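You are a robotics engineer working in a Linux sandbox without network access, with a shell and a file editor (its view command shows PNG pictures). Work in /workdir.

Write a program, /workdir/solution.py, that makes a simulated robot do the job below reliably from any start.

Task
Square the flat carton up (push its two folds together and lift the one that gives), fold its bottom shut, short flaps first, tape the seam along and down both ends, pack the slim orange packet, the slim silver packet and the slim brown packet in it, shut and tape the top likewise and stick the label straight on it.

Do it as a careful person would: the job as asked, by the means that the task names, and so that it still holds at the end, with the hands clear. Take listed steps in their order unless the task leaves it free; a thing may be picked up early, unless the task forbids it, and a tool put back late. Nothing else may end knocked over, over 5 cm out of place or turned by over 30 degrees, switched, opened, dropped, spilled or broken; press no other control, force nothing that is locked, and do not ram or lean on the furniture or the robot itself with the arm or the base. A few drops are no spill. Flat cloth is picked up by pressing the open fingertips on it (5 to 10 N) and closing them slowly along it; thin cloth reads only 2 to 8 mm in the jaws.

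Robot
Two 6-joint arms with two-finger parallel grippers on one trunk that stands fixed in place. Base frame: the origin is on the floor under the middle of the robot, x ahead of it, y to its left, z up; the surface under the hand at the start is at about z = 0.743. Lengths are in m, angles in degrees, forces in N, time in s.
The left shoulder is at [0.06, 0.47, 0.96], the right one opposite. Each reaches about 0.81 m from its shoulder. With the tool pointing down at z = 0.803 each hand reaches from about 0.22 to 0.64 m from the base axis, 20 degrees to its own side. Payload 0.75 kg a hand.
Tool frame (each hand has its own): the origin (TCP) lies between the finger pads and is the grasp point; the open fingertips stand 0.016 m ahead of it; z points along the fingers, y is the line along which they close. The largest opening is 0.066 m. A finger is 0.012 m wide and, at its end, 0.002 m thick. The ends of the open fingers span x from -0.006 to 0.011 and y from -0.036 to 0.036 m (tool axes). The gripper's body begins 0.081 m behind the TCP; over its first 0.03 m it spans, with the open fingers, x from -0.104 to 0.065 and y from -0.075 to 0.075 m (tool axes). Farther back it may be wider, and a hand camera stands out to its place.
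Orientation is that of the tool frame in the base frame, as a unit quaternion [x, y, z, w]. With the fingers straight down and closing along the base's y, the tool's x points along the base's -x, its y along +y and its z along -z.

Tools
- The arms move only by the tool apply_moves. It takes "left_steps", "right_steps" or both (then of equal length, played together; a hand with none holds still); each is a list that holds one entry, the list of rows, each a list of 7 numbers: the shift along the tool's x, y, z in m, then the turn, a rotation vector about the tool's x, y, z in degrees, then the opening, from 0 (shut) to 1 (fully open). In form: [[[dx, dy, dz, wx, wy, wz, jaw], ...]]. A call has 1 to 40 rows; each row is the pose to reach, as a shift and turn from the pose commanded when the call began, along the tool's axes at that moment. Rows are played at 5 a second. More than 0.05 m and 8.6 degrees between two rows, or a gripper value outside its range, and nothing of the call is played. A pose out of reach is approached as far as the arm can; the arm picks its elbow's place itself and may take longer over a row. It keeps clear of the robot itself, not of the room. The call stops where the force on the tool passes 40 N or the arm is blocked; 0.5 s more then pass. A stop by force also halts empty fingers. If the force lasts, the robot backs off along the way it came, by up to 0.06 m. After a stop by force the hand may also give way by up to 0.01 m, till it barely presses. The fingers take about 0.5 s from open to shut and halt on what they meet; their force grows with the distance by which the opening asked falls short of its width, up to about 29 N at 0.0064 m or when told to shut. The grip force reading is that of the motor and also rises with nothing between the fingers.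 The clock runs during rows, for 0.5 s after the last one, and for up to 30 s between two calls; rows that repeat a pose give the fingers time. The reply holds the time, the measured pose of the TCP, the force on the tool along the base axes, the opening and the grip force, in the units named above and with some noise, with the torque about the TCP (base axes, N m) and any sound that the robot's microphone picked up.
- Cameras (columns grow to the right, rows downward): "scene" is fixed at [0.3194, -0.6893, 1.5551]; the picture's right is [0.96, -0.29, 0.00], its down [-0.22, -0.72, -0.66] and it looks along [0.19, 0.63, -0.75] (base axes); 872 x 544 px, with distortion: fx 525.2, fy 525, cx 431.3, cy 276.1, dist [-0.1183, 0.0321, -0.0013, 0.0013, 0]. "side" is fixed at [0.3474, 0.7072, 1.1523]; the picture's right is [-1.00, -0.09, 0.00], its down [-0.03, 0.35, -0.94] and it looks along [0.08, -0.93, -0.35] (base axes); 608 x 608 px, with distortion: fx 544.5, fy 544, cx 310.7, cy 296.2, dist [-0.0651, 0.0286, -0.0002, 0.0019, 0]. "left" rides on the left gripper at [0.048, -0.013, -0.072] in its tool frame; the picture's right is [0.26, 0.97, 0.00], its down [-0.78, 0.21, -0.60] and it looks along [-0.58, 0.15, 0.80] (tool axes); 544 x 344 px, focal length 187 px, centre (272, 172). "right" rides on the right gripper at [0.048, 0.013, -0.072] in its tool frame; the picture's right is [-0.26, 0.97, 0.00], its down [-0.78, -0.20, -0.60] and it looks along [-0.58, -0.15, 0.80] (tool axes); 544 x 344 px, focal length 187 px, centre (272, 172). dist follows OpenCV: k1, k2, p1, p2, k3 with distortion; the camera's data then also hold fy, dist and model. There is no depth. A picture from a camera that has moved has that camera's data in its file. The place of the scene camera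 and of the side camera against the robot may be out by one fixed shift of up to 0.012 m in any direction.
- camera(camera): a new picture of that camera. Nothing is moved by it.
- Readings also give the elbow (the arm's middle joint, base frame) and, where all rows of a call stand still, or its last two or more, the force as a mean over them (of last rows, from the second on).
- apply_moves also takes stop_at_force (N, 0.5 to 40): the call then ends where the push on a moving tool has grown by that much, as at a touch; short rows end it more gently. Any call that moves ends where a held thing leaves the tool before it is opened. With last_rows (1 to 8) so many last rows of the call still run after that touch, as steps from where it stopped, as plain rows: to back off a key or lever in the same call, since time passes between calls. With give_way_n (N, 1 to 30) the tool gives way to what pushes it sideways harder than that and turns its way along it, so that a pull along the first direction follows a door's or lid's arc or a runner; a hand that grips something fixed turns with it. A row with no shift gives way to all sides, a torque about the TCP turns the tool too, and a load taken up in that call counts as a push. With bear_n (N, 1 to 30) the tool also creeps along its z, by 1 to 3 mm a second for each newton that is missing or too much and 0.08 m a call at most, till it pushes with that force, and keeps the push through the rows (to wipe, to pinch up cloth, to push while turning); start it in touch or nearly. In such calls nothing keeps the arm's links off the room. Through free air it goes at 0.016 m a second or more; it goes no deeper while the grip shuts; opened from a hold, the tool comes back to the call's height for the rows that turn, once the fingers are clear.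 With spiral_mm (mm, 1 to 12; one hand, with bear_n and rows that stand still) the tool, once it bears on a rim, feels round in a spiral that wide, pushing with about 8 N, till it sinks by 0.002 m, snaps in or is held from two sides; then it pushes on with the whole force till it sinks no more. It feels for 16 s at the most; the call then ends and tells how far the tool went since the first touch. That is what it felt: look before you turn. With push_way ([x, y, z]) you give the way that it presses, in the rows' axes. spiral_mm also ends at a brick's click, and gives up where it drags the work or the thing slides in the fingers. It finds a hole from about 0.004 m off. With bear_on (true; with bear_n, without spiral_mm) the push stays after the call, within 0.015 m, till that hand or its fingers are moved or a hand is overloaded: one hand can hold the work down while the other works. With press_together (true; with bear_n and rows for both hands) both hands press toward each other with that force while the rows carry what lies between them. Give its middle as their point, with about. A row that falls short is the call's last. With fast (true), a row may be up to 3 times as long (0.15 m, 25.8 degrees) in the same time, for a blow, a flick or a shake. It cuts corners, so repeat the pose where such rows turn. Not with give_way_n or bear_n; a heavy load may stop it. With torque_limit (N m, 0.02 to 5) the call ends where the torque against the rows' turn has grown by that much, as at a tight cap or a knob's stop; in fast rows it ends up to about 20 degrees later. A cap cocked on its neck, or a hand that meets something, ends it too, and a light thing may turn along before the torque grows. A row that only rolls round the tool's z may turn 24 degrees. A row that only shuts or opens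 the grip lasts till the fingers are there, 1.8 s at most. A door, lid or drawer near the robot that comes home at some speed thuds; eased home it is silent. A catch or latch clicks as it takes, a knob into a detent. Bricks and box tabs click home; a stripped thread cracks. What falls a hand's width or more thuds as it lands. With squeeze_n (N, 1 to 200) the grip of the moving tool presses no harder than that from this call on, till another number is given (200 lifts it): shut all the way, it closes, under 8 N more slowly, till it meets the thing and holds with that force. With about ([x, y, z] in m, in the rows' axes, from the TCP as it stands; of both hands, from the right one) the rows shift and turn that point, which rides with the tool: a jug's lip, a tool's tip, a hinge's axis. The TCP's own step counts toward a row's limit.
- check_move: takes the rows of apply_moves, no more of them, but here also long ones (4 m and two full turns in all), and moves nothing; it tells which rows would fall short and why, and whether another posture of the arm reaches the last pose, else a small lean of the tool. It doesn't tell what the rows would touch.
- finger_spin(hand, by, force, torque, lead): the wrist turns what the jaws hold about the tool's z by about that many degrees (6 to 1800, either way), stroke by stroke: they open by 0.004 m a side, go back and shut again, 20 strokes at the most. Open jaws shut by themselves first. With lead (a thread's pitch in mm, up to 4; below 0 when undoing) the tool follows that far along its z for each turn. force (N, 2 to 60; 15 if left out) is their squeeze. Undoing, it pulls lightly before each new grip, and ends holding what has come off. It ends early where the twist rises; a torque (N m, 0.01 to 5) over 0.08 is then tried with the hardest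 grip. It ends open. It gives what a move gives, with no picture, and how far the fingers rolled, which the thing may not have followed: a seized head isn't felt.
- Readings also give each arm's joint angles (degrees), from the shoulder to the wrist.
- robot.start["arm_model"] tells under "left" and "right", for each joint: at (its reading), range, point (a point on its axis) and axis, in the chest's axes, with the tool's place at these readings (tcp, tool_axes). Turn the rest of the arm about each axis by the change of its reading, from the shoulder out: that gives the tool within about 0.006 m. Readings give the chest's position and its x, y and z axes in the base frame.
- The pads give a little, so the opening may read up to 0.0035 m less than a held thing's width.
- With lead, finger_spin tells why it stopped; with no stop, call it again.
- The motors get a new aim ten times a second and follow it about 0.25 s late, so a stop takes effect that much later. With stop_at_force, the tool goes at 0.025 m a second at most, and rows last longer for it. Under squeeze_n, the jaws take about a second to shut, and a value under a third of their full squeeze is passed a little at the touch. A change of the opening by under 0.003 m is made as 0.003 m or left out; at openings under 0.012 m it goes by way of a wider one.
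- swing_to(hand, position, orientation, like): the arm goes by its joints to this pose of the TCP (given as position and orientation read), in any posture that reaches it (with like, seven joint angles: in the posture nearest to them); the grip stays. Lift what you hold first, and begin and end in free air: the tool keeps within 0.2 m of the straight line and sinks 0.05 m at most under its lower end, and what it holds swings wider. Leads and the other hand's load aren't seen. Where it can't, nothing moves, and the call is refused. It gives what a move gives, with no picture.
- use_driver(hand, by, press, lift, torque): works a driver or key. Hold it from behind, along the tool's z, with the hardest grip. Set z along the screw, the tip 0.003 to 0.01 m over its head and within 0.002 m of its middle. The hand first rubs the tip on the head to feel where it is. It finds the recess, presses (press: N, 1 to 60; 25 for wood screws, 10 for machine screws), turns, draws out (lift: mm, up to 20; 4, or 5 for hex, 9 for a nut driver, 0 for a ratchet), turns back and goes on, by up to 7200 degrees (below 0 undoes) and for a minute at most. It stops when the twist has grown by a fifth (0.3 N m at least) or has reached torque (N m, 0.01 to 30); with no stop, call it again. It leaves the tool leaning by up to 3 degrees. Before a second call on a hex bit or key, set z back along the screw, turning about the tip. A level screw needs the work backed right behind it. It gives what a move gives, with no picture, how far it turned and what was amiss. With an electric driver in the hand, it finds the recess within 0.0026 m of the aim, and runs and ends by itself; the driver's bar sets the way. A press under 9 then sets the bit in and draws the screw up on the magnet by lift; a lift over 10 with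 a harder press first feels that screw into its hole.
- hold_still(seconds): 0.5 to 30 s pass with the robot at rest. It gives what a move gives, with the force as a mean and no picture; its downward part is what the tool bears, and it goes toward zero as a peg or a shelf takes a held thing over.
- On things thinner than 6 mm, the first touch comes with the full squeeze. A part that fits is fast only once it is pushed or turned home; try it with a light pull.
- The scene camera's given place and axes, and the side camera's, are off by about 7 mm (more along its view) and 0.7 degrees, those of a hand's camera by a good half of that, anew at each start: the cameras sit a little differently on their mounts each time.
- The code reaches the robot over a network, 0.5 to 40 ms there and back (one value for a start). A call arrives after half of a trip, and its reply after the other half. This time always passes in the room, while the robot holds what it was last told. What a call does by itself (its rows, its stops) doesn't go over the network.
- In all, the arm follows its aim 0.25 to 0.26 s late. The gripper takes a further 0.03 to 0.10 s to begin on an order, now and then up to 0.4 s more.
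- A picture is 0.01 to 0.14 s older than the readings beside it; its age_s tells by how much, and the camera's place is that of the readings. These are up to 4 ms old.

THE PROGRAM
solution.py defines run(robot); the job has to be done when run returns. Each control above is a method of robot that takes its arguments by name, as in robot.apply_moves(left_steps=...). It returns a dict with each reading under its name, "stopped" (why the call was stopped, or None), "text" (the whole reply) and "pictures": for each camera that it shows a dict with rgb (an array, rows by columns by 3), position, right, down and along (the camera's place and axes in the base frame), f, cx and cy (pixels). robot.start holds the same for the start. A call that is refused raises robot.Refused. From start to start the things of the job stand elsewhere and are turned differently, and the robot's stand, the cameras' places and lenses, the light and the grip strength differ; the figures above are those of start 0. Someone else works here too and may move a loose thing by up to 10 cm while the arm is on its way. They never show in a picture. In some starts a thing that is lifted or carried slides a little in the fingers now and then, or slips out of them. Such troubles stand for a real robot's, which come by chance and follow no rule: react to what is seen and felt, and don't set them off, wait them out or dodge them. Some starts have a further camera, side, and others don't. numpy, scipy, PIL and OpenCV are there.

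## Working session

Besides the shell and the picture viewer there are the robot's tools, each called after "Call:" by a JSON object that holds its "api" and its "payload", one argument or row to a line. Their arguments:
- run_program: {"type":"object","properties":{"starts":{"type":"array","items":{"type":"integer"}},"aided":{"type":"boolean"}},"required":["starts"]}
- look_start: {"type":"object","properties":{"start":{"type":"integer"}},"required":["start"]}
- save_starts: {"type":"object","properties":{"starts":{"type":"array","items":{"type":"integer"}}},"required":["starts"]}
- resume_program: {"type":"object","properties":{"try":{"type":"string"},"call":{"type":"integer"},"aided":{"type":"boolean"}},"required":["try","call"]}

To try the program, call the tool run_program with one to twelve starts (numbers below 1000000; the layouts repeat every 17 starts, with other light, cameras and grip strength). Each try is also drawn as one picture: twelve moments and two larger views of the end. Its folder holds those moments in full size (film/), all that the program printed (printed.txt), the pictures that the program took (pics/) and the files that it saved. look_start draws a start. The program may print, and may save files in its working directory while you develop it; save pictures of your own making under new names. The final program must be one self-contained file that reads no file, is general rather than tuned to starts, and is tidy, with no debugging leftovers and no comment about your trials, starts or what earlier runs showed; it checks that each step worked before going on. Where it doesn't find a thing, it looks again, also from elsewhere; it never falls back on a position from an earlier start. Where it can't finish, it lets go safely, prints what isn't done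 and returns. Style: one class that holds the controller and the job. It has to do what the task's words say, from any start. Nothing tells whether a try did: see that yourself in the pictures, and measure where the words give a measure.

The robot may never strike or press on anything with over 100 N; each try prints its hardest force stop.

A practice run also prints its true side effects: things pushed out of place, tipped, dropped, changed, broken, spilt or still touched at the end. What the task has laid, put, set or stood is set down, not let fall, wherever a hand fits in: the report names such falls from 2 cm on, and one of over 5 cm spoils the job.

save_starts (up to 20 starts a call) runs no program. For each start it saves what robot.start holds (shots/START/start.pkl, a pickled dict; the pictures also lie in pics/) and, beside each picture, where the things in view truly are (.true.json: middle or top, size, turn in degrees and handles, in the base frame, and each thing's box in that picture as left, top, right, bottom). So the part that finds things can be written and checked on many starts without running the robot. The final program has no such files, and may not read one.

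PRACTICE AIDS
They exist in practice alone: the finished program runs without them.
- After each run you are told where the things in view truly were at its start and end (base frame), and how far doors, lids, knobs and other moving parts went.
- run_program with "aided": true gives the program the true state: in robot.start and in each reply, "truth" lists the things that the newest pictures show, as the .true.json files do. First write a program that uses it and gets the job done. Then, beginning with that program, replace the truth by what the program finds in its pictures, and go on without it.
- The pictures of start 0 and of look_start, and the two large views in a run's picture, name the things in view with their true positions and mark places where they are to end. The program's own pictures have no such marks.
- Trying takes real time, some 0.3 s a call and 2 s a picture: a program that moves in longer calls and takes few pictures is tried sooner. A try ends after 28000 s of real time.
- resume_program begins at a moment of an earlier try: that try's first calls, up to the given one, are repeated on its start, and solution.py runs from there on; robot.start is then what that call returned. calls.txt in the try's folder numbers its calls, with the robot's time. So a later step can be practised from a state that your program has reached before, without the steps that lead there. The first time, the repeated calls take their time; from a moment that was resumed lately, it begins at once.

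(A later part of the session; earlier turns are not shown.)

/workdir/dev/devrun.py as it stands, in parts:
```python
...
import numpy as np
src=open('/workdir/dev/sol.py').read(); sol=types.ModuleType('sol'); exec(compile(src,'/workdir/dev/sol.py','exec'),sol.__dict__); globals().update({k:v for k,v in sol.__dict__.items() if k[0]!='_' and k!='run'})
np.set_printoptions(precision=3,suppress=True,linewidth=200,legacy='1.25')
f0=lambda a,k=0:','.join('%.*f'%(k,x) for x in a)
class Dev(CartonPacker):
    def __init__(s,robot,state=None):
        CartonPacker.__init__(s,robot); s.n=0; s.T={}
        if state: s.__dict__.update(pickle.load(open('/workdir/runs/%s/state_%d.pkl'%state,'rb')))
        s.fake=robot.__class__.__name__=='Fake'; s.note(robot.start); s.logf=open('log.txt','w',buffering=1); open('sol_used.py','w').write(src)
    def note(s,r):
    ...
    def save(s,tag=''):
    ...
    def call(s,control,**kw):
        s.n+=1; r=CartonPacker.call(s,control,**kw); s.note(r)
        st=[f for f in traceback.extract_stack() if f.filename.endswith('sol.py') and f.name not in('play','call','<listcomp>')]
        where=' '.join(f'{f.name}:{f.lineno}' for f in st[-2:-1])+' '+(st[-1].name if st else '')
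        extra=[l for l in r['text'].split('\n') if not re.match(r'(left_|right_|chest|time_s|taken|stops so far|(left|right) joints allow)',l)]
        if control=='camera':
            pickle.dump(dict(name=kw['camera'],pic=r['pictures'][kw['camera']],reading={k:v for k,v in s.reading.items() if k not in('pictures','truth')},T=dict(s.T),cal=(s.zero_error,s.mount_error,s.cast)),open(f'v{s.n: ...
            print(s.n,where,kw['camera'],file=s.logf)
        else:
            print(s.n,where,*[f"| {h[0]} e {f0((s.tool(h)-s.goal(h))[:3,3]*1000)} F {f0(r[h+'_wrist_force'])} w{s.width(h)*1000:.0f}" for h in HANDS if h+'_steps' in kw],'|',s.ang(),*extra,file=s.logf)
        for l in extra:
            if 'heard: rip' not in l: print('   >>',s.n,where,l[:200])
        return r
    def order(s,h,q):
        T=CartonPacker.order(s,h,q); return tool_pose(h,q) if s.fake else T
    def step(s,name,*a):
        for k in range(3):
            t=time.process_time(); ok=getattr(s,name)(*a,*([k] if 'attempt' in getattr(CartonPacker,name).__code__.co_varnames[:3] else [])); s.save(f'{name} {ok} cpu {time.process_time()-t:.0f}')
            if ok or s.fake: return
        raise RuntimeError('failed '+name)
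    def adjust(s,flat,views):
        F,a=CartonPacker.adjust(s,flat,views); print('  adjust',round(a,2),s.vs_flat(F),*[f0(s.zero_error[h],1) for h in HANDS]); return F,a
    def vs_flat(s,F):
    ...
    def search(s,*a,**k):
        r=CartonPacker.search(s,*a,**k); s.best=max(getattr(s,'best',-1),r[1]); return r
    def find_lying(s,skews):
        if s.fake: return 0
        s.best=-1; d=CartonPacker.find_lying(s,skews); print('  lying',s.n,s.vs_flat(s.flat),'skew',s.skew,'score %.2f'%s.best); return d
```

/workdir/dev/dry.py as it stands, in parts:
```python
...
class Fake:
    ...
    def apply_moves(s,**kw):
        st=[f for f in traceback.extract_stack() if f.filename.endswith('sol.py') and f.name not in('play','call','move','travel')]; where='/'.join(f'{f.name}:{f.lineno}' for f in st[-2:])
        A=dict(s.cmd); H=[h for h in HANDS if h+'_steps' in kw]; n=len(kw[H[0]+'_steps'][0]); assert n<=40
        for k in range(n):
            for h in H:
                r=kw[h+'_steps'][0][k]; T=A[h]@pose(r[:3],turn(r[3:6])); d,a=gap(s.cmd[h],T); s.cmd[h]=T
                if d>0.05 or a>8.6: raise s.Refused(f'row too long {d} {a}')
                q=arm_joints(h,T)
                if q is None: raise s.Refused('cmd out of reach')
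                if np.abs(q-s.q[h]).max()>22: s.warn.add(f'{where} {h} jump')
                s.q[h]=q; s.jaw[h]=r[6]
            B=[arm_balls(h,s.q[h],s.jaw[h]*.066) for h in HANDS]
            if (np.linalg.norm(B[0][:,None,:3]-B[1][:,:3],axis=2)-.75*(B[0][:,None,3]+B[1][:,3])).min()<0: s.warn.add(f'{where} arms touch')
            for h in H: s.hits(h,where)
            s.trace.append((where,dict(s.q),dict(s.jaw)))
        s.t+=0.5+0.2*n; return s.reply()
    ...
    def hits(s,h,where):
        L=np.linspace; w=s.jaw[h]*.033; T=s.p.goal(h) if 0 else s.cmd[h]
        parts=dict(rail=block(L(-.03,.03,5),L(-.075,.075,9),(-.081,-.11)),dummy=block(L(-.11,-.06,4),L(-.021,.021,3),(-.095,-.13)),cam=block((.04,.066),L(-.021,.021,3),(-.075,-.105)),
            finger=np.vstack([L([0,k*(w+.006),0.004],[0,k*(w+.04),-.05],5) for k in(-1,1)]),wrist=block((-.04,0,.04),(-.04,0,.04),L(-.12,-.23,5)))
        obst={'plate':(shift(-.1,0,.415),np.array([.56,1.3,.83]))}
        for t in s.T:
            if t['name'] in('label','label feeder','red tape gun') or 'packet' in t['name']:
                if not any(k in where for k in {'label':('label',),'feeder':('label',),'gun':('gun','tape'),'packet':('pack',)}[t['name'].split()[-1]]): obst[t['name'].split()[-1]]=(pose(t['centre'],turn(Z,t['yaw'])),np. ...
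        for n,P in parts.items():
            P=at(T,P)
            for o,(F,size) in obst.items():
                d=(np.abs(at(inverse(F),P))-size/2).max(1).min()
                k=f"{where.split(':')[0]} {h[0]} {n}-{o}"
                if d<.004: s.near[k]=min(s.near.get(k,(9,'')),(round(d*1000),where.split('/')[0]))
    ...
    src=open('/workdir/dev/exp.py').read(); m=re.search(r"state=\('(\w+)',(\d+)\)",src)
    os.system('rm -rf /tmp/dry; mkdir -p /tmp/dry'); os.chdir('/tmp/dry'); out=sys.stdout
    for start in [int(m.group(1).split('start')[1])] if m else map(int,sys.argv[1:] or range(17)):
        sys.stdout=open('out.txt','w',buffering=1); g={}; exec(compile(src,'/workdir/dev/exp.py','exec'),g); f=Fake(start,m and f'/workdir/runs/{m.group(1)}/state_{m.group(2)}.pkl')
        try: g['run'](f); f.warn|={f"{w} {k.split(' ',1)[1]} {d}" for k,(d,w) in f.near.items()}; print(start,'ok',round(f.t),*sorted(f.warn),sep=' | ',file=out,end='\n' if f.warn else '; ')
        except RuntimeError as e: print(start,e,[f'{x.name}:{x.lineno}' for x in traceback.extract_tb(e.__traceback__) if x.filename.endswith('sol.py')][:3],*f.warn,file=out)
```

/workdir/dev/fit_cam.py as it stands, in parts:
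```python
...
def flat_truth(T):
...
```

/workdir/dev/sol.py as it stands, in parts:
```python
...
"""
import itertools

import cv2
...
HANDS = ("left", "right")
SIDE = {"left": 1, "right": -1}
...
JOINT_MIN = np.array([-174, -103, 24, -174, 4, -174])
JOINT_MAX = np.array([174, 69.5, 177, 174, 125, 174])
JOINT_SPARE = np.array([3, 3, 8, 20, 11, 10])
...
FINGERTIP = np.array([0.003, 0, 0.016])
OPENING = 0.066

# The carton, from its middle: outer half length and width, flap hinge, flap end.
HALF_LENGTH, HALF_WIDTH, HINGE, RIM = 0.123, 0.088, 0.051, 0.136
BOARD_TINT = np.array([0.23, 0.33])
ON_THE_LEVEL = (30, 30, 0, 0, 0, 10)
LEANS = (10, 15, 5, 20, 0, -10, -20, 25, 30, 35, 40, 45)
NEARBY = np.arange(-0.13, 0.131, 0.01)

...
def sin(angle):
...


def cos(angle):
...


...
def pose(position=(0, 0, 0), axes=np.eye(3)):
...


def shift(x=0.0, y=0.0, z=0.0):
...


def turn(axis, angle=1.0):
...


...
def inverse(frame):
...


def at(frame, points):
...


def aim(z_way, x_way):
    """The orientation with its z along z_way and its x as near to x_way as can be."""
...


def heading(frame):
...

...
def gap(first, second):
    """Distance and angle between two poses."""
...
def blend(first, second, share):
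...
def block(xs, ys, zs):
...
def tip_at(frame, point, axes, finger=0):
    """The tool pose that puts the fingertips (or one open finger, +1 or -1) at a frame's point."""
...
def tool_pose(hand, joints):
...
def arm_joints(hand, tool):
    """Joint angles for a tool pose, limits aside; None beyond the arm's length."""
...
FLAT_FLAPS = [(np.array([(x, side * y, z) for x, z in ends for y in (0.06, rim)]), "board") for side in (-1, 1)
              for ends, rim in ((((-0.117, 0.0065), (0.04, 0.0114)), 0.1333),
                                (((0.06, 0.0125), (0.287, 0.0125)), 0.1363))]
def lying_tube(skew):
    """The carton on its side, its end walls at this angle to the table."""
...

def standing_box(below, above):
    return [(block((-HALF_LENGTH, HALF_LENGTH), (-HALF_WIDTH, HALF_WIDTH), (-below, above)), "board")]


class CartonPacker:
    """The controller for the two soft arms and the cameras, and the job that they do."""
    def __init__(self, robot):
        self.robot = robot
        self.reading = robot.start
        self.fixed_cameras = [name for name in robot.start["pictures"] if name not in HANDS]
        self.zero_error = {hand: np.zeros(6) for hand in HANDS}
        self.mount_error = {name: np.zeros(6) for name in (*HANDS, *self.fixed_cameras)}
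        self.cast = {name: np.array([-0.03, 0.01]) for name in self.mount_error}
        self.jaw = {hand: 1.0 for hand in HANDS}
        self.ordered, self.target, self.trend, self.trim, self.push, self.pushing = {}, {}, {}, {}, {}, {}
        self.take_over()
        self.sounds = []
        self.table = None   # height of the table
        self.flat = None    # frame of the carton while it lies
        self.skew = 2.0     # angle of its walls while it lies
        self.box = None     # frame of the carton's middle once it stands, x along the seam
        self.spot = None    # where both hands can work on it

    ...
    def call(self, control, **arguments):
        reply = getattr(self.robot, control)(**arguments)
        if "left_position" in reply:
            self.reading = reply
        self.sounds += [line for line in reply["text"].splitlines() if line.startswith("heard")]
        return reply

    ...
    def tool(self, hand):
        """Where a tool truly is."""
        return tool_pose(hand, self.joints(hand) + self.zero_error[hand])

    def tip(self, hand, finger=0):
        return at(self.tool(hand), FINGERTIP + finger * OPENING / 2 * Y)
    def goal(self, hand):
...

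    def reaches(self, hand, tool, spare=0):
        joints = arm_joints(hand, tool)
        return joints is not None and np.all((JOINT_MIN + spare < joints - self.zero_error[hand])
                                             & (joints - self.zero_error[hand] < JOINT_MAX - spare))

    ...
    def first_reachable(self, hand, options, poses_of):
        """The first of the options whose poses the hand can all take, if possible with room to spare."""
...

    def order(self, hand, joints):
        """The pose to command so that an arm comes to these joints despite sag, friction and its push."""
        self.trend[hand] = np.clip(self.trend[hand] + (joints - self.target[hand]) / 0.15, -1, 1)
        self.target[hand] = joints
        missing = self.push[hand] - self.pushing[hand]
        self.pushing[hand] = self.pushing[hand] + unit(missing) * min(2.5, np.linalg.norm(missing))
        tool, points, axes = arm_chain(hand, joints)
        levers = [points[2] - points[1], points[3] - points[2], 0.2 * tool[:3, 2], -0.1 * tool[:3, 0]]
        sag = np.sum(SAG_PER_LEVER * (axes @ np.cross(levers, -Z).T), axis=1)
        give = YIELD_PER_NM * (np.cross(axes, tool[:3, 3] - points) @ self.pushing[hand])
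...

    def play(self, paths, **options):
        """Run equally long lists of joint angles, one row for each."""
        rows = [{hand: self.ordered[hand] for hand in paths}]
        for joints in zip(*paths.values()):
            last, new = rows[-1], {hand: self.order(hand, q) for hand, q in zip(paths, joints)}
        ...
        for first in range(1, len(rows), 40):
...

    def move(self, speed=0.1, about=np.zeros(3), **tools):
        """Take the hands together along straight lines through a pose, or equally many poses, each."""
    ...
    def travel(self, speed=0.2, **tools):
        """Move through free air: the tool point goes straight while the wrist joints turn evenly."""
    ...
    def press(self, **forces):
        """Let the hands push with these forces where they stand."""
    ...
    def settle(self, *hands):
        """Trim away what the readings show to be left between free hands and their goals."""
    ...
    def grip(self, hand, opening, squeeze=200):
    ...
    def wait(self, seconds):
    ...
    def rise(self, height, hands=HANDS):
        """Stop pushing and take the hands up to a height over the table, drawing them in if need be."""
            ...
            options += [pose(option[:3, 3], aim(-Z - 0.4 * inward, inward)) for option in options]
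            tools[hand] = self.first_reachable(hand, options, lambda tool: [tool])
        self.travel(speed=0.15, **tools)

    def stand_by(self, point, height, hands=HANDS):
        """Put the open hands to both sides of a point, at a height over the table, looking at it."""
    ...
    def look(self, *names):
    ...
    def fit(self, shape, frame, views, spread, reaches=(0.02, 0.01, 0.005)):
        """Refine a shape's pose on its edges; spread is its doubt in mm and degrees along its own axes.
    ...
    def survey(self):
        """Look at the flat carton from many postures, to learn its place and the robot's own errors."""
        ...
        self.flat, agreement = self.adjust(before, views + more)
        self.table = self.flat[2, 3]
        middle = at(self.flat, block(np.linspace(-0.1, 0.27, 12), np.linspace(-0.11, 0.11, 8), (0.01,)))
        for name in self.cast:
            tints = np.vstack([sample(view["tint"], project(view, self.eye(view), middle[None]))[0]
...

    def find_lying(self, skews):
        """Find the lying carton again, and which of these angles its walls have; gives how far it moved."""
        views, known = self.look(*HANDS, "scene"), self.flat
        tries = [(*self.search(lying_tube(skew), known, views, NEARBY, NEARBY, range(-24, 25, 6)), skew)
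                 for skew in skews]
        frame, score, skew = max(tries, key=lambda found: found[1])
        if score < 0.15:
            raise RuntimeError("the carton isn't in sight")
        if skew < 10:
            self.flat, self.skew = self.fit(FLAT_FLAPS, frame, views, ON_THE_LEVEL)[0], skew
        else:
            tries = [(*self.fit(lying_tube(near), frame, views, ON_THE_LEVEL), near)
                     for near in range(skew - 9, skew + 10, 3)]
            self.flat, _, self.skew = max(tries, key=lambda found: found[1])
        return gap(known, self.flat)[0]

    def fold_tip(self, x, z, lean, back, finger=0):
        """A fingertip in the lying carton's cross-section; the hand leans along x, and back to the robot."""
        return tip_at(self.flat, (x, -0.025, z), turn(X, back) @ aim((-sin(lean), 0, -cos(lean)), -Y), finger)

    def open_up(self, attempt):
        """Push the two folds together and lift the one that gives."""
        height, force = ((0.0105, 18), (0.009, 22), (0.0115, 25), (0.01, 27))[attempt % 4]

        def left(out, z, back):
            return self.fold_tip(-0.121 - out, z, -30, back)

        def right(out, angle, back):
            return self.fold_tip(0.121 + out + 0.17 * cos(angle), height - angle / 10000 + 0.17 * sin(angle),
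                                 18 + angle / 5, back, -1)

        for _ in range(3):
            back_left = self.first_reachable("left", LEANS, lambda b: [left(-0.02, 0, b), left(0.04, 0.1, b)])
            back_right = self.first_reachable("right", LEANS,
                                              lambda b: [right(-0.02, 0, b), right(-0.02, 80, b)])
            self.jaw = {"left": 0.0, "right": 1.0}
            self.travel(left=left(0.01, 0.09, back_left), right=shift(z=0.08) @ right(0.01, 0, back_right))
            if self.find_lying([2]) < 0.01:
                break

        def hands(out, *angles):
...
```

View /workdir/v/m.png

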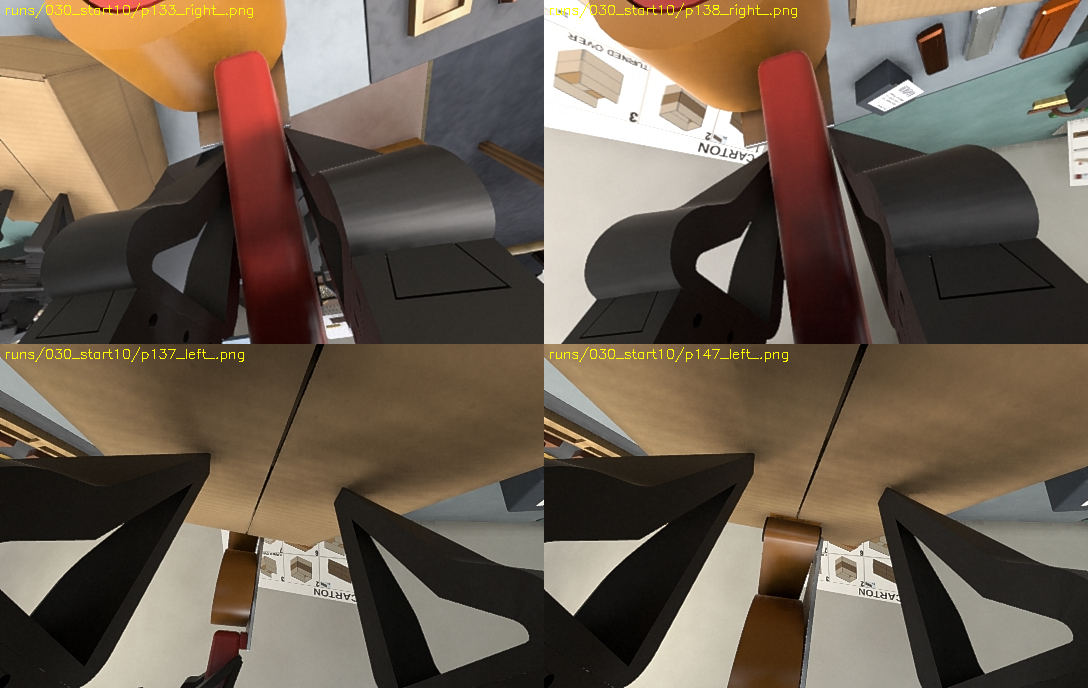

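```bash
cd /workdir/dev; cp sol.py sol_039.py; python3 - <<'E'
s=open('sol.py').read()
def rep(a,b,n=1):
    global s
    assert s.count(a)>=1,a
    s=s.replace(a,b)
def between(a,b,new):
    global s
    i=s.index(a); j=s.index(b,i) if b else len(s); s=s[:i]+new+s[j:]
rep("import itertools\n","import copy\nimport itertools\n")
rep("OPENING = 0.066\n","""OPENING = 0.066
HAND_BODY = np.array([*itertools.product((-0.03, 0.03), (-0.075, -0.03, 0.03, 0.075), (-0.081, -0.11)),
                      *itertools.product((-0.11, -0.07, 0.066), (-0.021, 0.021), (-0.09, -0.125)),
                      *itertools.product((-0.04, 0.04), (-0.04, 0.04), (-0.16, -0.23))])
""")
rep('''        self.sounds = []
''','''        self.sounds = []
        self.obstacles = {"stand": (shift(z=0.415), np.array([0.18, 0.65, 0.415]))}
        self.room = None    # while a step is rehearsed: the least room that each arm has had
        self.tries = 0      # how often the present step has failed
''')
rep('''        reply = getattr(self.robot, control)(**arguments)
''','''        reply = self.reading if self.room else getattr(self.robot, control)(**arguments)
''')
rep('''        return tool_pose(hand, self.joints(hand) + self.zero_error[hand])

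    def tip(''','''        return self.goal(hand) if self.room else tool_pose(hand, self.joints(hand) + self.zero_error[hand])

    def tip(''')
between("    def reaches(self","    def order(self",'''    def room_at(self, hand, joints):
        """How far an arm is from its limits and from obstacles: ample from 1 on, none under 0."""
        read, body = joints - self.zero_error[hand], at(tool_pose(hand, joints), HAND_BODY)
        return min(*(np.minimum(read - JOINT_MIN, JOINT_MAX - read) / JOINT_SPARE),
                   *((np.abs(at(inverse(frame), body)) - half).max(axis=1).min() / 0.015
                     for frame, half in self.obstacles.values()))

    def solve(self, hand, tool):
        joints = arm_joints(hand, tool)
        if self.room and joints is None:
            self.room[hand] = -99
            return self.target[hand]
        self.require(joints is not None and self.room_at(hand, joints) > -0.3, f"the {hand} hand can't get there")
        return joints

    def require(self, condition, trouble):
        if not (condition or self.room):
            raise RuntimeError(trouble)

    def perform(self, step, options, *arguments):
        """Rehearse a step with one option after the other, then do it with the best option for each hand."""
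        rooms = {hand: [] for hand in HANDS}
        for option in options:
            twin = copy.copy(self)
            vars(twin).update({name: copy.copy(value) for name, value in vars(self).items() if name != "robot"})
            twin.room = dict.fromkeys(HANDS, 1.0)
            step.__func__(twin, *arguments, dict.fromkeys(HANDS, option))
            for hand in HANDS:
                rooms[hand].append(twin.room[hand])
            if all(max(room) >= 1 for room in rooms.values()):
                break
        self.require(all(max(room) > -0.2 for room in rooms.values()), "the work is out of reach")
        return step(*arguments, {hand: options[np.argmax(np.round(rooms[hand], 1))] for hand in HANDS})

''')
rep('''        rows = [{hand: self.ordered[hand] for hand in paths}]
''','''        if self.room:
            for hand, path in paths.items():
                stride = np.abs(np.diff([self.target[hand], *path], axis=0)).max()
                self.room[hand] = min(self.room[hand], (45 - stride) / 25, *(self.room_at(hand, q) for q in path))
                self.target[hand] = path[-1]
            return
        rows = [{hand: self.ordered[hand] for hand in paths}]
''')
rep('''            tools[hand] = self.first_reachable(hand, options, lambda tool: [tool])
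''','''            joints = [arm_joints(hand, tool) for tool in options]
            tools[hand] = options[np.argmax([-99 if q is None else min(self.room_at(hand, q), 0.5) for q in joints])]
''')
between("    def find_lying(",None,'''    def find_lying(self, skews):
        """Find the lying carton again, and which of these angles its walls have; gives how far it moved."""
        if self.room:
            return 0.0
        views, known = self.look(*HANDS, "scene"), self.flat
        tries = [(*self.search(lying_tube(skew), known, views, NEARBY, NEARBY, range(-24, 25, 6)), skew)
                 for skew in skews]
        frame, score, skew = max(tries, key=lambda found: found[1])
        self.require(score > 0.15, "the carton isn't in sight")
        if skew < 10:
            self.flat, self.skew = self.fit(FLAT_FLAPS, frame, views, ON_THE_LEVEL)[0], skew
        else:
            tries = [(*self.fit(lying_tube(near), frame, views, ON_THE_LEVEL), near)
                     for near in range(skew - 9, skew + 10, 3)]
            self.flat, _, self.skew = max(tries, key=lambda found: found[1])
        return gap(known, self.flat)[0]

    def check_lying(self):
        self.rise(0.2)
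        self.stand_by(at(self.flat, (0.06, 0, 0.03)), 0.25)
        self.find_lying([2, 20, 35, 50, 65, 80, 95])
        return self.skew

    def fold_tip(self, x, z, lean, back, finger=0):
        """A fingertip in the lying carton's cross-section; the hand leans along x, and back to the robot."""
        return tip_at(self.flat, (x, -0.025, z), turn(X, back) @ aim((-sin(lean), 0, -cos(lean)), -Y), finger)

    def open_up(self, back):
        """Push the two folds together and lift the one that gives."""
        height, force = ((0.0105, 18), (0.009, 22), (0.0115, 25), (0.01, 27))[self.tries % 4]

        def hands(out, *angles, up=0.0):
            return {"left": [self.fold_tip(-0.121 - out, 0.0015 + up, -30, back["left"])] * len(angles),
                    "right": [self.fold_tip(0.121 + out + 0.17 * cos(angle),
                                            height + up - angle / 10000 + 0.17 * sin(angle),
                                            18 + angle / 5, back["right"], -1) for angle in angles]}

        def squeeze(newtons):
            return {"left": newtons * (self.flat[:3, 0] - 0.15 * Z), "right": -newtons * self.flat[:3, 0]}

        self.jaw = {"left": 0.0, "right": 1.0}
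        self.travel(**{hand: tools[0] for hand, tools in hands(0.01, 0, up=0.085).items()})
        self.require(self.find_lying([2]) < 0.012, "the carton was moved")
        self.move(**hands(0.01, 0))
        self.move(**hands(0.005, 0))
        self.settle(*HANDS)
        self.move(**hands(0, 0))
        self.press(**squeeze(force - 5))
        self.push = squeeze(force)
        self.move(speed=0.02, **hands(0, 3, 6, 9))
        self.push = squeeze(8)
        self.move(speed=0.04, **hands(0, 15, 20, 25, 30))
        wall = self.tip("right", -1) - self.tip("left") - 0.242 * self.flat[:3, 0]
        self.push = squeeze(4)
        if abs(np.linalg.norm(wall) - 0.173) < 0.009 and wall[2] > 0.04:
            self.move(speed=0.06, **hands(0, *range(35, 81, 5)))
            self.wait(3)
            self.push = squeeze(1)
            self.move(speed=0.06, **hands(0, 70, 60, 50, 40, 30))
        self.push = squeeze(0)
        self.move(**{hand: pose(0.03 * Z - 0.015 * SIDE[hand] * self.flat[:3, 0]) @ self.goal(hand) for hand in HANDS})

    def square_up(self, back):
        """Bend the walls well past square and hold them there, so that they spring back to square."""
        slide, along = 0.05, self.flat[:3, 0]

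        def left(x, z, lean=30):
            return self.fold_tip(x - 0.122, z, -lean, back["left"])

        def hook(x, angle):
            return self.fold_tip(x + 0.123 + 0.156 * cos(angle), 0.003 + 0.156 * sin(angle), 22, back["right"], -1)

        def top(angle):
            return self.fold_tip(slide + 0.06 + 0.173 * cos(angle), 0.003 + 0.173 * sin(angle), 13, back["right"], 1)

        start = min(self.skew - 8, 75)
        self.jaw = {"left": 0.0, "right": 1.0}
        self.travel(left=left(-0.02, 0.1), right=shift(z=0.06) @ hook(0.03, start))
        self.require(self.find_lying([self.skew]) < 0.015, "the carton was moved")
        self.move(left=left(-0.008, 0.002), right=hook(0.018, start))
        self.push = {"left": 3 * along, "right": -3 * along}
        shares = np.linspace(0, 1, 8)
        self.move(speed=0.06, left=[left(slide * share, 0.002, 30 + 5 * share) for share in shares],
                  right=[hook(slide * share, start + (84 - start) * share) for share in shares])
        self.move(right=top(84))
        self.press(left=0 * Z, right=-4 * along - 12 * Z)
        self.travel(left=left(slide - 0.03, 0.08, 35))
        self.stand_by(self.flat[:3, 3] + 0.08 * Y, 0.22, ["left"])
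        self.move(speed=0.06, right=[top(angle) for angle in range(90, 136, 5)])
        self.wait(9)
        self.push["right"] = -4 * Z
        self.move(speed=0.06, right=[top(angle) for angle in range(130, 84, -5)])
        self.push["right"] = 0 * Z
        self.move(speed=0.06, right=pose(0.05 * along + 0.04 * Z) @ self.goal("right"))

    # ------------------------------------------------------------ moving the box

    def find_box(self):
        """Find the standing carton again; gives how far it moved."""
        if self.room:
            return 0.0
        views, known = self.look(*HANDS, "scene"), self.box
        shape = standing_box(known[2, 3] - self.table, self.flaps_up)
        frame, score = self.search(shape, known, views, NEARBY, NEARBY, range(-30, 31, 6))
        self.require(score > 0.2, "the box isn't in sight")
        self.box = self.fit(shape, frame, views, ON_THE_LEVEL)[0]
        return gap(known, self.box)[0]

    def view_box(self):
        """Step back and find the box; gives whether it stands where the hands can work on it."""
        height = self.box[2, 3] - self.table + RIM + 0.04
        self.rise(height)
        self.stand_by(self.box[:3, 3], height)
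        self.find_box()
        return np.linalg.norm((self.box - self.spot)[:2, 3]) < 0.025 and gap(self.box, self.spot)[1] < 7

    def clamp(self, frame, half, tilt, up, out=0.0):
        """Tool poses with the open fingertips on two walls that lie half away along a frame's y."""
        return {hand: tip_at(frame, SIDE[hand] * (half + out) * Y,
                             aim((0, -SIDE[hand] * cos(tilt[hand]), -sin(tilt[hand])), up * Z)) for hand in HANDS}

    def carry(self, frames, tilts, half, up):
        """Press the carton between both hands, take it through these frames and let it go."""
        self.jaw = {hand: 1.0 for hand in HANDS}
        self.move(**self.clamp(frames[0], half, tilts[0], up, 0.02))
        self.move(speed=0.05, **self.clamp(frames[0], half, tilts[0], up))
        for frame, tilt in zip(frames, tilts):
            self.push = {hand: -SIDE[hand] * 6 * frame[:3, 1] for hand in HANDS}
            self.move(**{hand: [tool] * 3 for hand, tool in self.clamp(frame, half, tilt, up).items()})
        self.press(left=0 * Z, right=0 * Z)
        self.move(**self.clamp(frames[-1], half, tilts[-1], up, 0.03))

    def stand_up(self, option):
        """Lift the lying carton by its end walls and stand it on the work spot, bottom up."""
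        middle = self.flat @ pose((0.107 * cos(self.skew), 0, 0.108), turn(Z, 90))
        standing = pose((self.spot[0, 3] + 0.02, self.spot[1, 3], self.table + RIM + 0.001), turn(Y, 90))
        tilt, level = option, dict.fromkeys(HANDS, 0)
        self.jaw = {hand: 1.0 for hand in HANDS}
        self.travel(**self.clamp(shift(z=0.07) @ middle, HALF_LENGTH, tilt, -1, 0.06))
        self.require(self.find_lying([self.skew]) < 0.015, "the carton was moved")
        frames = [middle, shift(z=0.09) @ middle, shift(z=0.045) @ standing, standing]
        self.carry(frames, [tilt, level, level, level], HALF_LENGTH, -1)
        self.box = standing @ pose(-0.02 * Z, turn(Y, -90) @ turn(Z, -90))

    def turn_over(self, option):
        """Lift the box by its long walls and set it down on its taped bottom."""
        upright = pose((*self.spot[:2, 3], self.table + TAPED), self.spot)
        level, low = dict.fromkeys(HANDS, 0), dict.fromkeys(HANDS, -32)
        self.jaw = {hand: 1.0 for hand in HANDS}
        self.travel(**self.clamp(shift(z=0.06) @ self.box, HALF_WIDTH, option, 1, 0.06))
        self.require(self.find_box() < 0.015, "the box was moved")
        raised = shift(z=0.06) @ self.box
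        over = pose((*upright[:2, 3], raised[2, 3]), upright)
        frames = [self.box, raised, over @ turn(Y, -90), over @ turn(Y, -180), upright @ turn(Y, -180)]
        self.carry(frames, [option, level, level, level, low], HALF_WIDTH, 1)
        self.box, self.flaps_up = upright, 4

    def place_box(self, lean):
        """Take the box by a long flap and slide it round to the work spot."""
        def pinch(frame, up):
            axes = aim((-sin(lean["right"]), 0, -cos(lean["right"])), X)
            return frame @ pose((0.03, 0.0015 - HALF_WIDTH, RIM - 0.01 + up), axes)

        self.jaw["right"] = 0.8
        self.travel(right=pinch(self.box, 0.06))
        self.require(self.find_box() < 0.015, "the box was moved")
        there = pose((*self.spot[:2, 3], self.box[2, 3]), self.spot)
        self.move(right=pinch(self.box, 0))
        self.grip("right", 0, 12)
        self.move(right=[pinch(blend(self.box, there, share), 0.002) for share in np.linspace(0, 1, 14)])
        self.box = there
        self.grip("right", 0.05)
        self.move(right=pinch(there, 0.06))

    # ------------------------------------------------------------ the flaps

    def top(self):
        """The frame of the seam's middle."""
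        return self.box @ shift(z=HINGE)

    def short_tip(self, hand, angle, extra, radius=None, off=0.003):
        """Shut fingertips on a short flap: the left hand has the near one, the right hand the far one."""
        end = -SIDE[hand]
        radius = radius or np.interp(angle, (0, 60, 120), (0.07, 0.06, 0.045))
        lean = extra + (np.interp(angle, (0, 60, 150), (30, 25, 5)) if hand == "left" else 18)
        point = (end * (0.122 - radius * sin(angle) + off * cos(angle)), end * np.interp(angle, (45, 100), (0, 0.015)),
                 radius * cos(angle) + off * sin(angle) - 0.004)
        return tip_at(self.top(), point, turn(X, 15 * end) @ aim((sin(lean), 0, -cos(lean)), -end * Y))

    def fold_short_flaps(self, extra):
        """Bend both short flaps deep into the box and hold them, so that they spring back to level."""
        def bend(start, end, newtons):
            self.push = {hand: newtons * self.box[:3, :3] @ (SIDE[hand] * cos(end), 0, -sin(end)) for hand in HANDS}
            self.move(speed=0.08, **{hand: [self.short_tip(hand, angle, extra[hand])
                                            for angle in np.linspace(start, end, 5)] for hand in HANDS})

        self.jaw = {hand: 0.0 for hand in HANDS}
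        self.travel(**{hand: self.short_tip(hand, 0, extra[hand], 0.125, 0.025) for hand in HANDS})
        self.require(self.find_box() < 0.015, "the box was moved")
        self.move(**{hand: self.short_tip(hand, 0, extra[hand], off=0.022) for hand in HANDS})
        self.flaps_up = 2
        for angle in range(0, 150, 30):
            bend(angle, angle + 30, 4)
        self.wait(10)
        bend(150, 110, 1)
        bend(110, 70, 0)
        self.move(**{hand: self.short_tip(hand, 20, extra[hand], 0.125) for hand in HANDS})

    def seam_tip(self, hand, y, z, roll, lean, finger=0):
        axes = turn(X, -SIDE[hand] * roll) @ aim((sin(lean), 0, -cos(lean)), -X)
        return tip_at(self.top(), (-0.04, SIDE[hand] * y, z), axes, finger)

    def fold_long_flaps(self, extra):
        """Fold both long flaps down; the left hand then opens over the seam and holds the two."""
        rolls, leans = {"left": (40, 15), "right": (50, 45)}, {"left": 35, "right": extra["right"]}

        def tool(hand, angle, radius=None, off=0.003):
            radius = radius or np.interp(angle, (45, 90), (0.068, 0.055))
            return self.seam_tip(hand, 0.087 - radius * sin(angle) + off * cos(angle),
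                                 radius * cos(angle) + off * sin(angle), np.interp(angle, (0, 90), rolls[hand]),
                                 leans[hand])

        self.jaw = {hand: 0.0 for hand in HANDS}
        self.travel(**{hand: tool(hand, 0, 0.12, 0.05) for hand in HANDS})
        self.require(self.find_box() < 0.025, "the box was moved")
        self.move(**{hand: tool(hand, 0, off=0.02) for hand in HANDS})
        for end in range(15, 91, 15):
            self.push = {hand: -4 * self.box[:3, :3] @ (0, SIDE[hand] * cos(end), sin(end)) for hand in HANDS}
            self.move(speed=0.08, **{hand: [tool(hand, angle) for angle in range(end - 15, end + 1, 5)]
                                     for hand in HANDS})
            lag = sum(gap(self.tool(hand), self.goal(hand))[0] for hand in HANDS)
            self.require(lag < 0.05, "the long flaps catch on the short ones")
        self.move(speed=0.04, left=self.seam_tip("left", 0.04, 0.003, 12, 35))
        self.jaw["left"] = 1.0
        self.move(speed=0.06, left=self.seam_tip("left", 0.035, 0.003, 12, 35, 1))
        self.push["left"] = -10 * Z
        self.move(left=[self.seam_tip("left", 0.035, 0.003, roll, 35, 1) for roll in (9, 6, 3, 0, 0)])
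        self.push["right"] = 0 * Z
        self.move(right=self.seam_tip("right", 0.15, 0.06, 45, leans["right"]))
''')
rep('''def standing_box(below, above):
    return [(block((-HALF_LENGTH, HALF_LENGTH), (-HALF_WIDTH, HALF_WIDTH), (-below, above)), "board")]
''','''def standing_box(below, flaps_up):
    """The carton on end, with all four upper flaps standing, only the two long ones, or none."""
    ends = (-HALF_LENGTH, HALF_LENGTH)
    shape = [(block(ends, (-HALF_WIDTH, HALF_WIDTH), (-below, RIM if flaps_up == 4 else HINGE)), "board")]
    if flaps_up == 2:
        shape += [(block(ends, (side * HALF_WIDTH,), (HINGE, RIM)), "board") for side in (-1, 1)]
    return shape
''')
rep("HALF_LENGTH, HALF_WIDTH, HINGE, RIM = 0.123, 0.088, 0.051, 0.136","HALF_LENGTH, HALF_WIDTH, HINGE, TAPED, RIM = 0.123, 0.088, 0.051, 0.053, 0.136")
rep("outer half length and width, flap hinge, flap end.","outer half length and width, flap hinge, shut face, end of the open flaps.")
rep('''        self.spot = None ''','''        self.flaps_up = 4   # how many of its upper flaps stand
        self.spot = None ''')
rep('''        self.table = self.flat[2, 3]
''','''        self.table = self.flat[2, 3]
        self.spot = pose((np.clip(at(self.flat, 0.085 * X)[0], 0.41, 0.45), -0.1, self.table), turn(Z, -23))
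''')
open('sol.py','w').write(s)

d=open('devrun.py').read()
i=d.index("    def step(s,"); j=d.index("    def adjust(")
d=d[:i]+'''    def perform(s,step,options,*a):
        if s.room: return CartonPacker.perform(s,step,options,*a)
        f=step.__func__; rooms=[]
        def g(self,*b):
            if not self.room: print('  >',f.__name__,list(b[-1].values()),'room',*['%.1f'%rooms[list(options).index(b[-1][h])][h] for h in HANDS])
            r=f(self,*b); rooms.append(self.room); return r
        try: return CartonPacker.perform(s,types.MethodType(g,s),options,*a)
        except RuntimeError as e:
            if 'out of reach' in str(e): print('  >',f.__name__,[[round(r[h],1) for r in rooms if r] for h in HANDS])
            raise
    def true_box(s):
        t=s.T['flat carton']; F=pose([*t['centre'][:2],s.box[2,3]],turn(Z,t['yaw']))
        return min([shift(*s.offset[:2])@F@shift(0,k*.0865)@turn(Z,a) for k in(-1,1) for a in(0,180)],key=lambda B:gap(B,s.box)[0]+gap(B,s.box)[1]/1000)
    def find_box(s):
        if s.fake or s.room: return 0
        s.best=-1; d=CartonPacker.find_box(s); B=s.true_box(); print('  box',s.n,'moved %.0f'%(d*1000),'err',f0((s.box-B)[:2,3]*1000),'%.1f'%(heading(s.box)-heading(B)),'score %.2f'%s.best,'at',f0(s.box[:2,3],3),round(heading(s.box))); return d
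'''+d[j:]
d=d.replace("F,a=CartonPacker.adjust(s,flat,views);","F,a=CartonPacker.adjust(s,flat,views); s.offset=F[:3,3]-s.T['flat carton']['centre']+[0,0,.0017];")
d=d.replace("        if s.fake: return 0\n","        if s.fake or s.room: return 0\n")
d=d.replace("        s.n+=1; r=","        if s.room: return s.reading\n        s.n+=1; r=")
d=d.replace("s.logf=open('log.txt','w',buffering=1);","globals()['logf']=open('log.txt','w',buffering=1);").replace("s.logf","logf")
open('devrun.py','w').write(d)
d=open('dry.py').read()
i=d.index("        try: g['run']")
d=d[:i]+'''        try: g['run'](f); res='ok'
        except RuntimeError as e: res=str(e)+str([f'{x.name}:{x.lineno}' for x in traceback.extract_tb(e.__traceback__) if x.filename.endswith('sol.py')][:3])
        f.warn|={f"{w} {k.split(' ',1)[1]} {d}" for k,(d,w) in f.near.items()}
        L=[l.strip(' >\\n') for l in open('out.txt') if l.startswith('  >') and ('room' not in l or min(map(float,l.split()[-2:]))<float(os.environ.get('ROOM',.5)))]
        print(start,res,round(f.t),*L,*sorted(f.warn),sep=' | ',file=out,end='\\n' if f.warn or L else '; ')
'''
open('dry.py','w').write(d)
E
cat > exp.py <<'E'
from devrun import *
def run(robot):
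    p=Dev(robot)
    if p.fake:
        from fit_cam import flat_truth
        p.flat=flat_truth(p.T); p.sight_flat=lambda:(p.flat,[]); p.adjust=lambda *a:(p.flat,1); p.look=lambda *a:[]; p.cast={}; p.offset=np.zeros(3)
    p.survey(); p.save()
    t=p.T['label']; p.obstacles['feeder']=(pose(np.add(t['centre'],p.offset)-.0375*Z,turn(Z,t['yaw']+90))@shift(.015),np.array([.072,.06,.04]))
    p.perform(p.open_up,LEANS); p.check_lying(); p.save()
    if p.fake: p.skew=26
    p.perform(p.square_up,LEANS); p.check_lying(); p.save()
    if p.fake: p.skew=86; p.flat=p.flat@shift(.047)
    p.perform(p.stand_up,(15,25,35)); p.view_box(); p.save()
    p.perform(p.place_box,(20,10,30,0)); p.view_box(); p.save()
    p.perform(p.fold_short_flaps,(0,5,10,-5,15)); p.view_box(); p.save()
    p.perform(p.fold_long_flaps,(0,10,-10,20)); p.look('scene'); p.save()
E
time OMP_NUM_THREADS=1 python3 dry.py
```

```text
0 | ok | 264 | fold_short_flaps:840/bend:831 arms touch | fold_short_flaps:842/bend:831 arms touch | fold_short_flaps:843/bend:831 arms touch | perform:373/fold_long_flaps:872 arms touch | perform:373/fold_long_flaps:874 arms touch | perform:373/fold_long_flaps:876 arms touch
1 | ok | 265 | fold_short_flaps:840/bend:831 arms touch | fold_short_flaps:842/bend:831 arms touch | fold_short_flaps:843/bend:831 arms touch | perform:373/fold_long_flaps:872 arms touch | perform:373/fold_long_flaps:874 arms touch | perform:373/fold_long_flaps:876 arms touch
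2 | ok | 261 | stand_up [25, 15] room 0.3 1.0 | fold_short_flaps:840/bend:831 arms touch | fold_short_flaps:842/bend:831 arms touch | fold_short_flaps:843/bend:831 arms touch | perform:373/fold_long_flaps:872 arms touch | perform:373/fold_long_flaps:874 arms touch | perform:373/fold_long_flaps:876 arms touch
3 | the work is out of reach['perform:372', 'require:358'] | 189 | stand_up [[-1.3, -0.6, -99], [1.0, 1.0, 1.0]]
4 | ok | 271 | fold_short_flaps:840/bend:831 arms touch | fold_short_flaps:842/bend:831 arms touch | fold_short_flaps:843/bend:831 arms touch | perform:373/fold_long_flaps:872 arms touch | perform:373/fold_long_flaps:874 arms touch | perform:373/fold_long_flaps:876 arms touch | perform:373/fold_short_flaps:844 arms touch
5 | ok | 264 | fold_short_flaps:840/bend:831 arms touch | fold_short_flaps:842/bend:831 arms touch | fold_short_flaps:843/bend:831 arms touch | perform:373/fold_long_flaps:872 arms touch | perform:373/fold_long_flaps:874 arms touch | perform:373/fold_long_flaps:876 arms touch
6 | ok | 252 | fold_short_flaps:840/bend:831 arms touch | fold_short_flaps:842/bend:831 arms touch | fold_short_flaps:843/bend:831 arms touch | perform:373/fold_long_flaps:872 arms touch | perform:373/fold_long_flaps:874 arms touch | perform:373/fold_long_flaps:876 arms touch
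7 | ok | 259 | fold_short_flaps:840/bend:831 arms touch | fold_short_flaps:842/bend:831 arms touch | fold_short_flaps:843/bend:831 arms touch | open_up:685 l finger-packet 1 | perform:373 l finger-packet 1 | perform:373/fold_long_flaps:872 arms touch | perform:373/fold_long_flaps:874 arms touch | perform:373/fold_long_flaps:876 arms touch
8 | ok | 259 | fold_short_flaps:840/bend:831 arms touch | fold_short_flaps:842/bend:831 arms touch | fold_short_flaps:843/bend:831 arms touch | perform:373/fold_long_flaps:872 arms touch | perform:373/fold_long_flaps:874 arms touch | perform:373/fold_long_flaps:876 arms touch
9 | ok | 257 | stand_up [15, 15] room 0.3 1.0 | fold_short_flaps:840/bend:831 arms touch | fold_short_flaps:842/bend:831 arms touch | fold_short_flaps:843/bend:831 arms touch | perform:373/fold_long_flaps:872 arms touch | perform:373/fold_long_flaps:874 arms touch | perform:373/fold_long_flaps:876 arms touch
10 | ok | 260 | fold_short_flaps:840/bend:831 arms touch | fold_short_flaps:842/bend:831 arms touch | fold_short_flaps:843/bend:831 arms touch | perform:373/fold_long_flaps:872 arms touch | perform:373/fold_long_flaps:874 arms touch | perform:373/fold_long_flaps:876 arms touch
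11 | ok | 257 | fold_short_flaps:840/bend:831 arms touch | fold_short_flaps:842/bend:831 arms touch | fold_short_flaps:843/bend:831 arms touch | perform:373/fold_long_flaps:872 arms touch | perform:373/fold_long_flaps:874 arms touch | perform:373/fold_long_flaps:876 arms touch
12 | the work is out of reach['perform:372', 'require:358'] | 177 | stand_up [[-0.5, -0.5, -0.5], [1.0, 1.0, 1.0]]
13 | ok | 270 | fold_short_flaps:840/bend:831 arms touch | fold_short_flaps:842/bend:831 arms touch | fold_short_flaps:843/bend:831 arms touch | perform:373/fold_long_flaps:872 arms touch | perform:373/fold_long_flaps:874 arms touch | perform:373/fold_long_flaps:876 arms touch
14 | the work is out of reach['perform:372', 'require:358'] | 137 | square_up [[0.4, -0.0, 0.6, -0.1, -0.0, -1.2, -2.6, 0.4, 0.1, 0.1, 0.1, 0.1], [-99, -99, -99, -99, -99, -99, -99, -99, -99, -99, -99, -99]]
15 | ok | 250 | fold_short_flaps:840/bend:831 arms touch | fold_short_flaps:842/bend:831 arms touch | fold_short_flaps:843/bend:831 arms touch | perform:373/fold_long_flaps:872 arms touch | perform:373/fold_long_flaps:874 arms touch | perform:373/fold_long_flaps:876 arms touch
16 | ok | 270 | fold_short_flaps:840/bend:831 arms touch | fold_short_flaps:842/bend:831 arms touch | fold_short_flaps:843/bend:831 arms touch | perform:373/fold_long_flaps:872 arms touch | perform:373/fold_long_flaps:874 arms touch | perform:373/fold_long_flaps:876 arms touch
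real	0m48.216s
user	0m47.996s
sys	0m0.136s
```

```bash
cd /workdir/dev; cat > ed.py <<'E'
"""tiny edit helper: from ed import *; rep/between; done()"""
S=[open('/workdir/dev/sol.py').read()]
def rep(a,b):
    assert a in S[0],a
    S[0]=S[0].replace(a,b)
def between(a,b,new):
    s=S[0]; i=s.index(a); j=s.index(b,i+1) if b else len(s); S[0]=s[:i]+new+s[j:]
def done(): open('/workdir/dev/sol.py','w').write(S[0])
E
python3 - <<'E'
from ed import *
between("    def clamp(","    def place_box(",'''    def carry(self, half, grips, find, frames, tilts):
        """Press the carton between the open hands, take it through some frames and let it go.

        The walls lie half away along the frames' y. A grip is a hand's tilt and its spin on the wall.
        """
        def clamp(frame, out, tilt=None):
            tools = {}
            for hand, (first, spin) in grips.items():
                angle = first if tilt is None else tilt
                axes = turn(Y, spin) @ aim((0, -SIDE[hand] * cos(angle), -sin(angle)), Z)
                tools[hand] = tip_at(frame, SIDE[hand] * (half + out) * Y, axes)
            return tools

        self.jaw = {hand: 1.0 for hand in HANDS}
        self.travel(**clamp(shift(z=0.07) @ frames[0], 0.05))
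        self.require(find() < 0.008, "the carton was moved")
        self.move(**clamp(frames[0], 0.02))
        self.move(speed=0.05, **clamp(frames[0], 0))
        for frame, tilt in zip(frames, tilts):
            self.push = {hand: -SIDE[hand] * 6 * frame[:3, 1] for hand in HANDS}
            self.move(**{hand: [tool] * 3 for hand, tool in clamp(frame, 0, tilt).items()})
        self.press(left=0 * Z, right=0 * Z)
        self.move(**clamp(frames[-1], 0.03, tilts[-1]))

    def stand_up(self, grips):
        """Lift the lying carton by its end walls and stand it on the work spot, bottom up."""
        middle = self.flat @ pose((0.107 * cos(self.skew), 0, 0.108), turn(Z, 90))
        standing = pose((self.spot[0, 3] + 0.02, self.spot[1, 3], self.table + RIM + 0.001), turn(Y, 90))
        frames = [middle, shift(z=0.085) @ middle, shift(z=0.055) @ standing, standing]
        self.carry(HALF_LENGTH, grips, lambda: self.find_lying([self.skew]), frames, [None, None, 0, 0])
        self.box = standing @ pose(-0.02 * Z, turn(Y, -90) @ turn(Z, -90))

    def turn_over(self, grips):
        """Lift the box by its long walls and set it down on its taped bottom."""
        upright, raised = self.spot @ shift(z=TAPED), shift(z=0.06) @ self.box
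        over = self.spot @ shift(z=RIM + 0.06)
        frames = [self.box, raised, over @ turn(Y, -90), over @ turn(Y, -180), upright @ turn(Y, -180)]
        self.carry(HALF_WIDTH, grips, self.find_box, frames, [None, 0, 0, 0, -32])
        self.box, self.flaps_up = upright, 4

''')
rep("NEARBY =","END_GRIPS = ((-15, 180), (-25, 180), (-30, 140), (-30, 220), (-40, 120), (-40, 240))\nSIDE_GRIPS = ((20, 0), (30, 0), (30, -25), (30, 25))\nNEARBY =")
done()
d=open('dry.py').read()
i=d.index("            B=[arm_balls"); j=d.index("            for h in H: s.hits")
d=d[:i]+d[j:]
d=d.replace("not in('play','call','move','travel')","not in('play','call','move','travel','perform')")
d=d.replace("""        for n,P in parts.items():
""","""        O=s.cmd[HANDS[h=='left']]; obst.update(Orail=(O@shift(z=-.096),np.array([.06,.15,.03])),Odummy=(O@shift(-.07,0,-.112),np.array([.08,.042,.036])),Ocam=(O@shift(.045,0,-.09),np.array([.042,.042,.03])),Owrist=(O@shift(z=-.175),np.array([.08,.08,.13])),Ofinger=(O@shift(z=-.035),np.array([.025,.03+s.jaw[HANDS[h=='left']]*.066,.1])))
        for n,P in parts.items():
""")
i=d.index("        f.warn|={")
d=d[:i]+'''        for k,(d,w) in f.near.items(): W.setdefault(k,[]).append(f'{start}:{d}'); WH[k]=w
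        L=[l.strip(' >\\n') for l in open('out.txt') if l.startswith('  >') and ('room' not in l or min(map(float,l.split()[-2:]))<float(os.environ.get('ROOM',.5)))]
        print(start,res,round(f.t),*L,*sorted(f.warn),sep=' | ',file=out,end='\\n' if f.warn or L else '; ')
    print(file=out)
    for k in W: print(k,WH[k].split(':')[1],'-',*W[k][:8],file=out)
'''
d=d.replace("out=sys.stdout\n","out=sys.stdout; W={}; WH={}\n")
open('dry.py','w').write(d)
E
sed -i 's/p.stand_up,(15,25,35)/p.stand_up,END_GRIPS/' exp.py; OMP_NUM_THREADS=1 python3 dry.py
```

```text
0 | ok | 264; 1 | ok | 264; 2 | ok | 263; 3 | ok | 274; 4 | ok | 271; 5 | ok | 264; 6 | ok | 252; 7 | ok | 259; 8 | ok | 259; 9 | ok | 257 | stand_up [(-15, 180), (-15, 180)] room 0.3 1.0
10 | ok | 260; 11 | ok | 257; 12 | ok | 265; 13 | ok | 269; 14 | the work is out of reach['perform:374', 'require:360'] | 137 | square_up [[0.4, -0.0, 0.6, -0.1, -0.0, -1.2, -2.6, 0.4, 0.1, 0.1, 0.1, 0.1], [-99, -99, -99, -99, -99, -99, -99, -99, -99, -99, -99, -99]]
15 | ok | 250; 16 | ok | 270; 
fold_short_flaps l rail-Owrist 841 - 0:1 1:1 3:-14 4:-14 5:1 8:1 9:1 13:1
fold_short_flaps r wrist-Orail 844 - 0:3 1:3 3:-6 4:-6 5:3 8:3 9:3 13:3
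fold_long_flaps l rail-Orail 873 - 0:2 1:2 2:2 3:2 4:2 5:2 6:2 7:2
fold_long_flaps l finger-Ofinger 875 - 0:-5 1:-5 2:-5 3:-5 4:-5 5:-5 6:-5 7:-5
fold_short_flaps r rail-Orail 841 - 2:2 6:2 7:2 10:2 11:2 12:2 15:2
fold_short_flaps l rail-Orail 841 - 2:3 6:3 7:3 10:3 11:3 12:3 15:3
fold_short_flaps l finger-Orail 841 - 3:-2 4:-2
open_up l finger-packet 683 - 7:1
square_up l finger-packet 719 - 7:1
```

```bash
cd /workdir/dev; sed -i 's/0.41, 0.45), -0.1/0.41, 0.43), -0.1/' sol.py; ROOM=2 OMP_NUM_THREADS=1 python3 dry.py 0 3 4 | sed 's/room 1.0 1.0//g'
```

```text
0 | ok | 264 | open_up [10, 10]  | square_up [10, 10]  | stand_up [(-15, 180), (-15, 180)]  | place_box [20, 20]  | fold_short_flaps [0, 0]  | fold_long_flaps [0, 0] 
3 | ok | 273 | open_up [10, 10]  | square_up [10, 10]  | stand_up [(-30, 140), (-15, 180)]  | place_box [20, 20]  | fold_short_flaps [0, 0]  | fold_long_flaps [0, 0] 
4 | ok | 271 | open_up [-10, 10]  | square_up [-10, 10]  | stand_up [(-25, 180), (-15, 180)]  | place_box [20, 20]  | fold_short_flaps [0, 0]  | fold_long_flaps [0, 0] 

fold_short_flaps r rail-Orail 841 - 0:2 3:2 4:2
fold_short_flaps l rail-Orail 841 - 0:3 3:3 4:3
fold_long_flaps l rail-Orail 873 - 0:2 3:2 4:2
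fold_long_flaps l finger-Ofinger 875 - 0:-5 3:-5 4:-5
```

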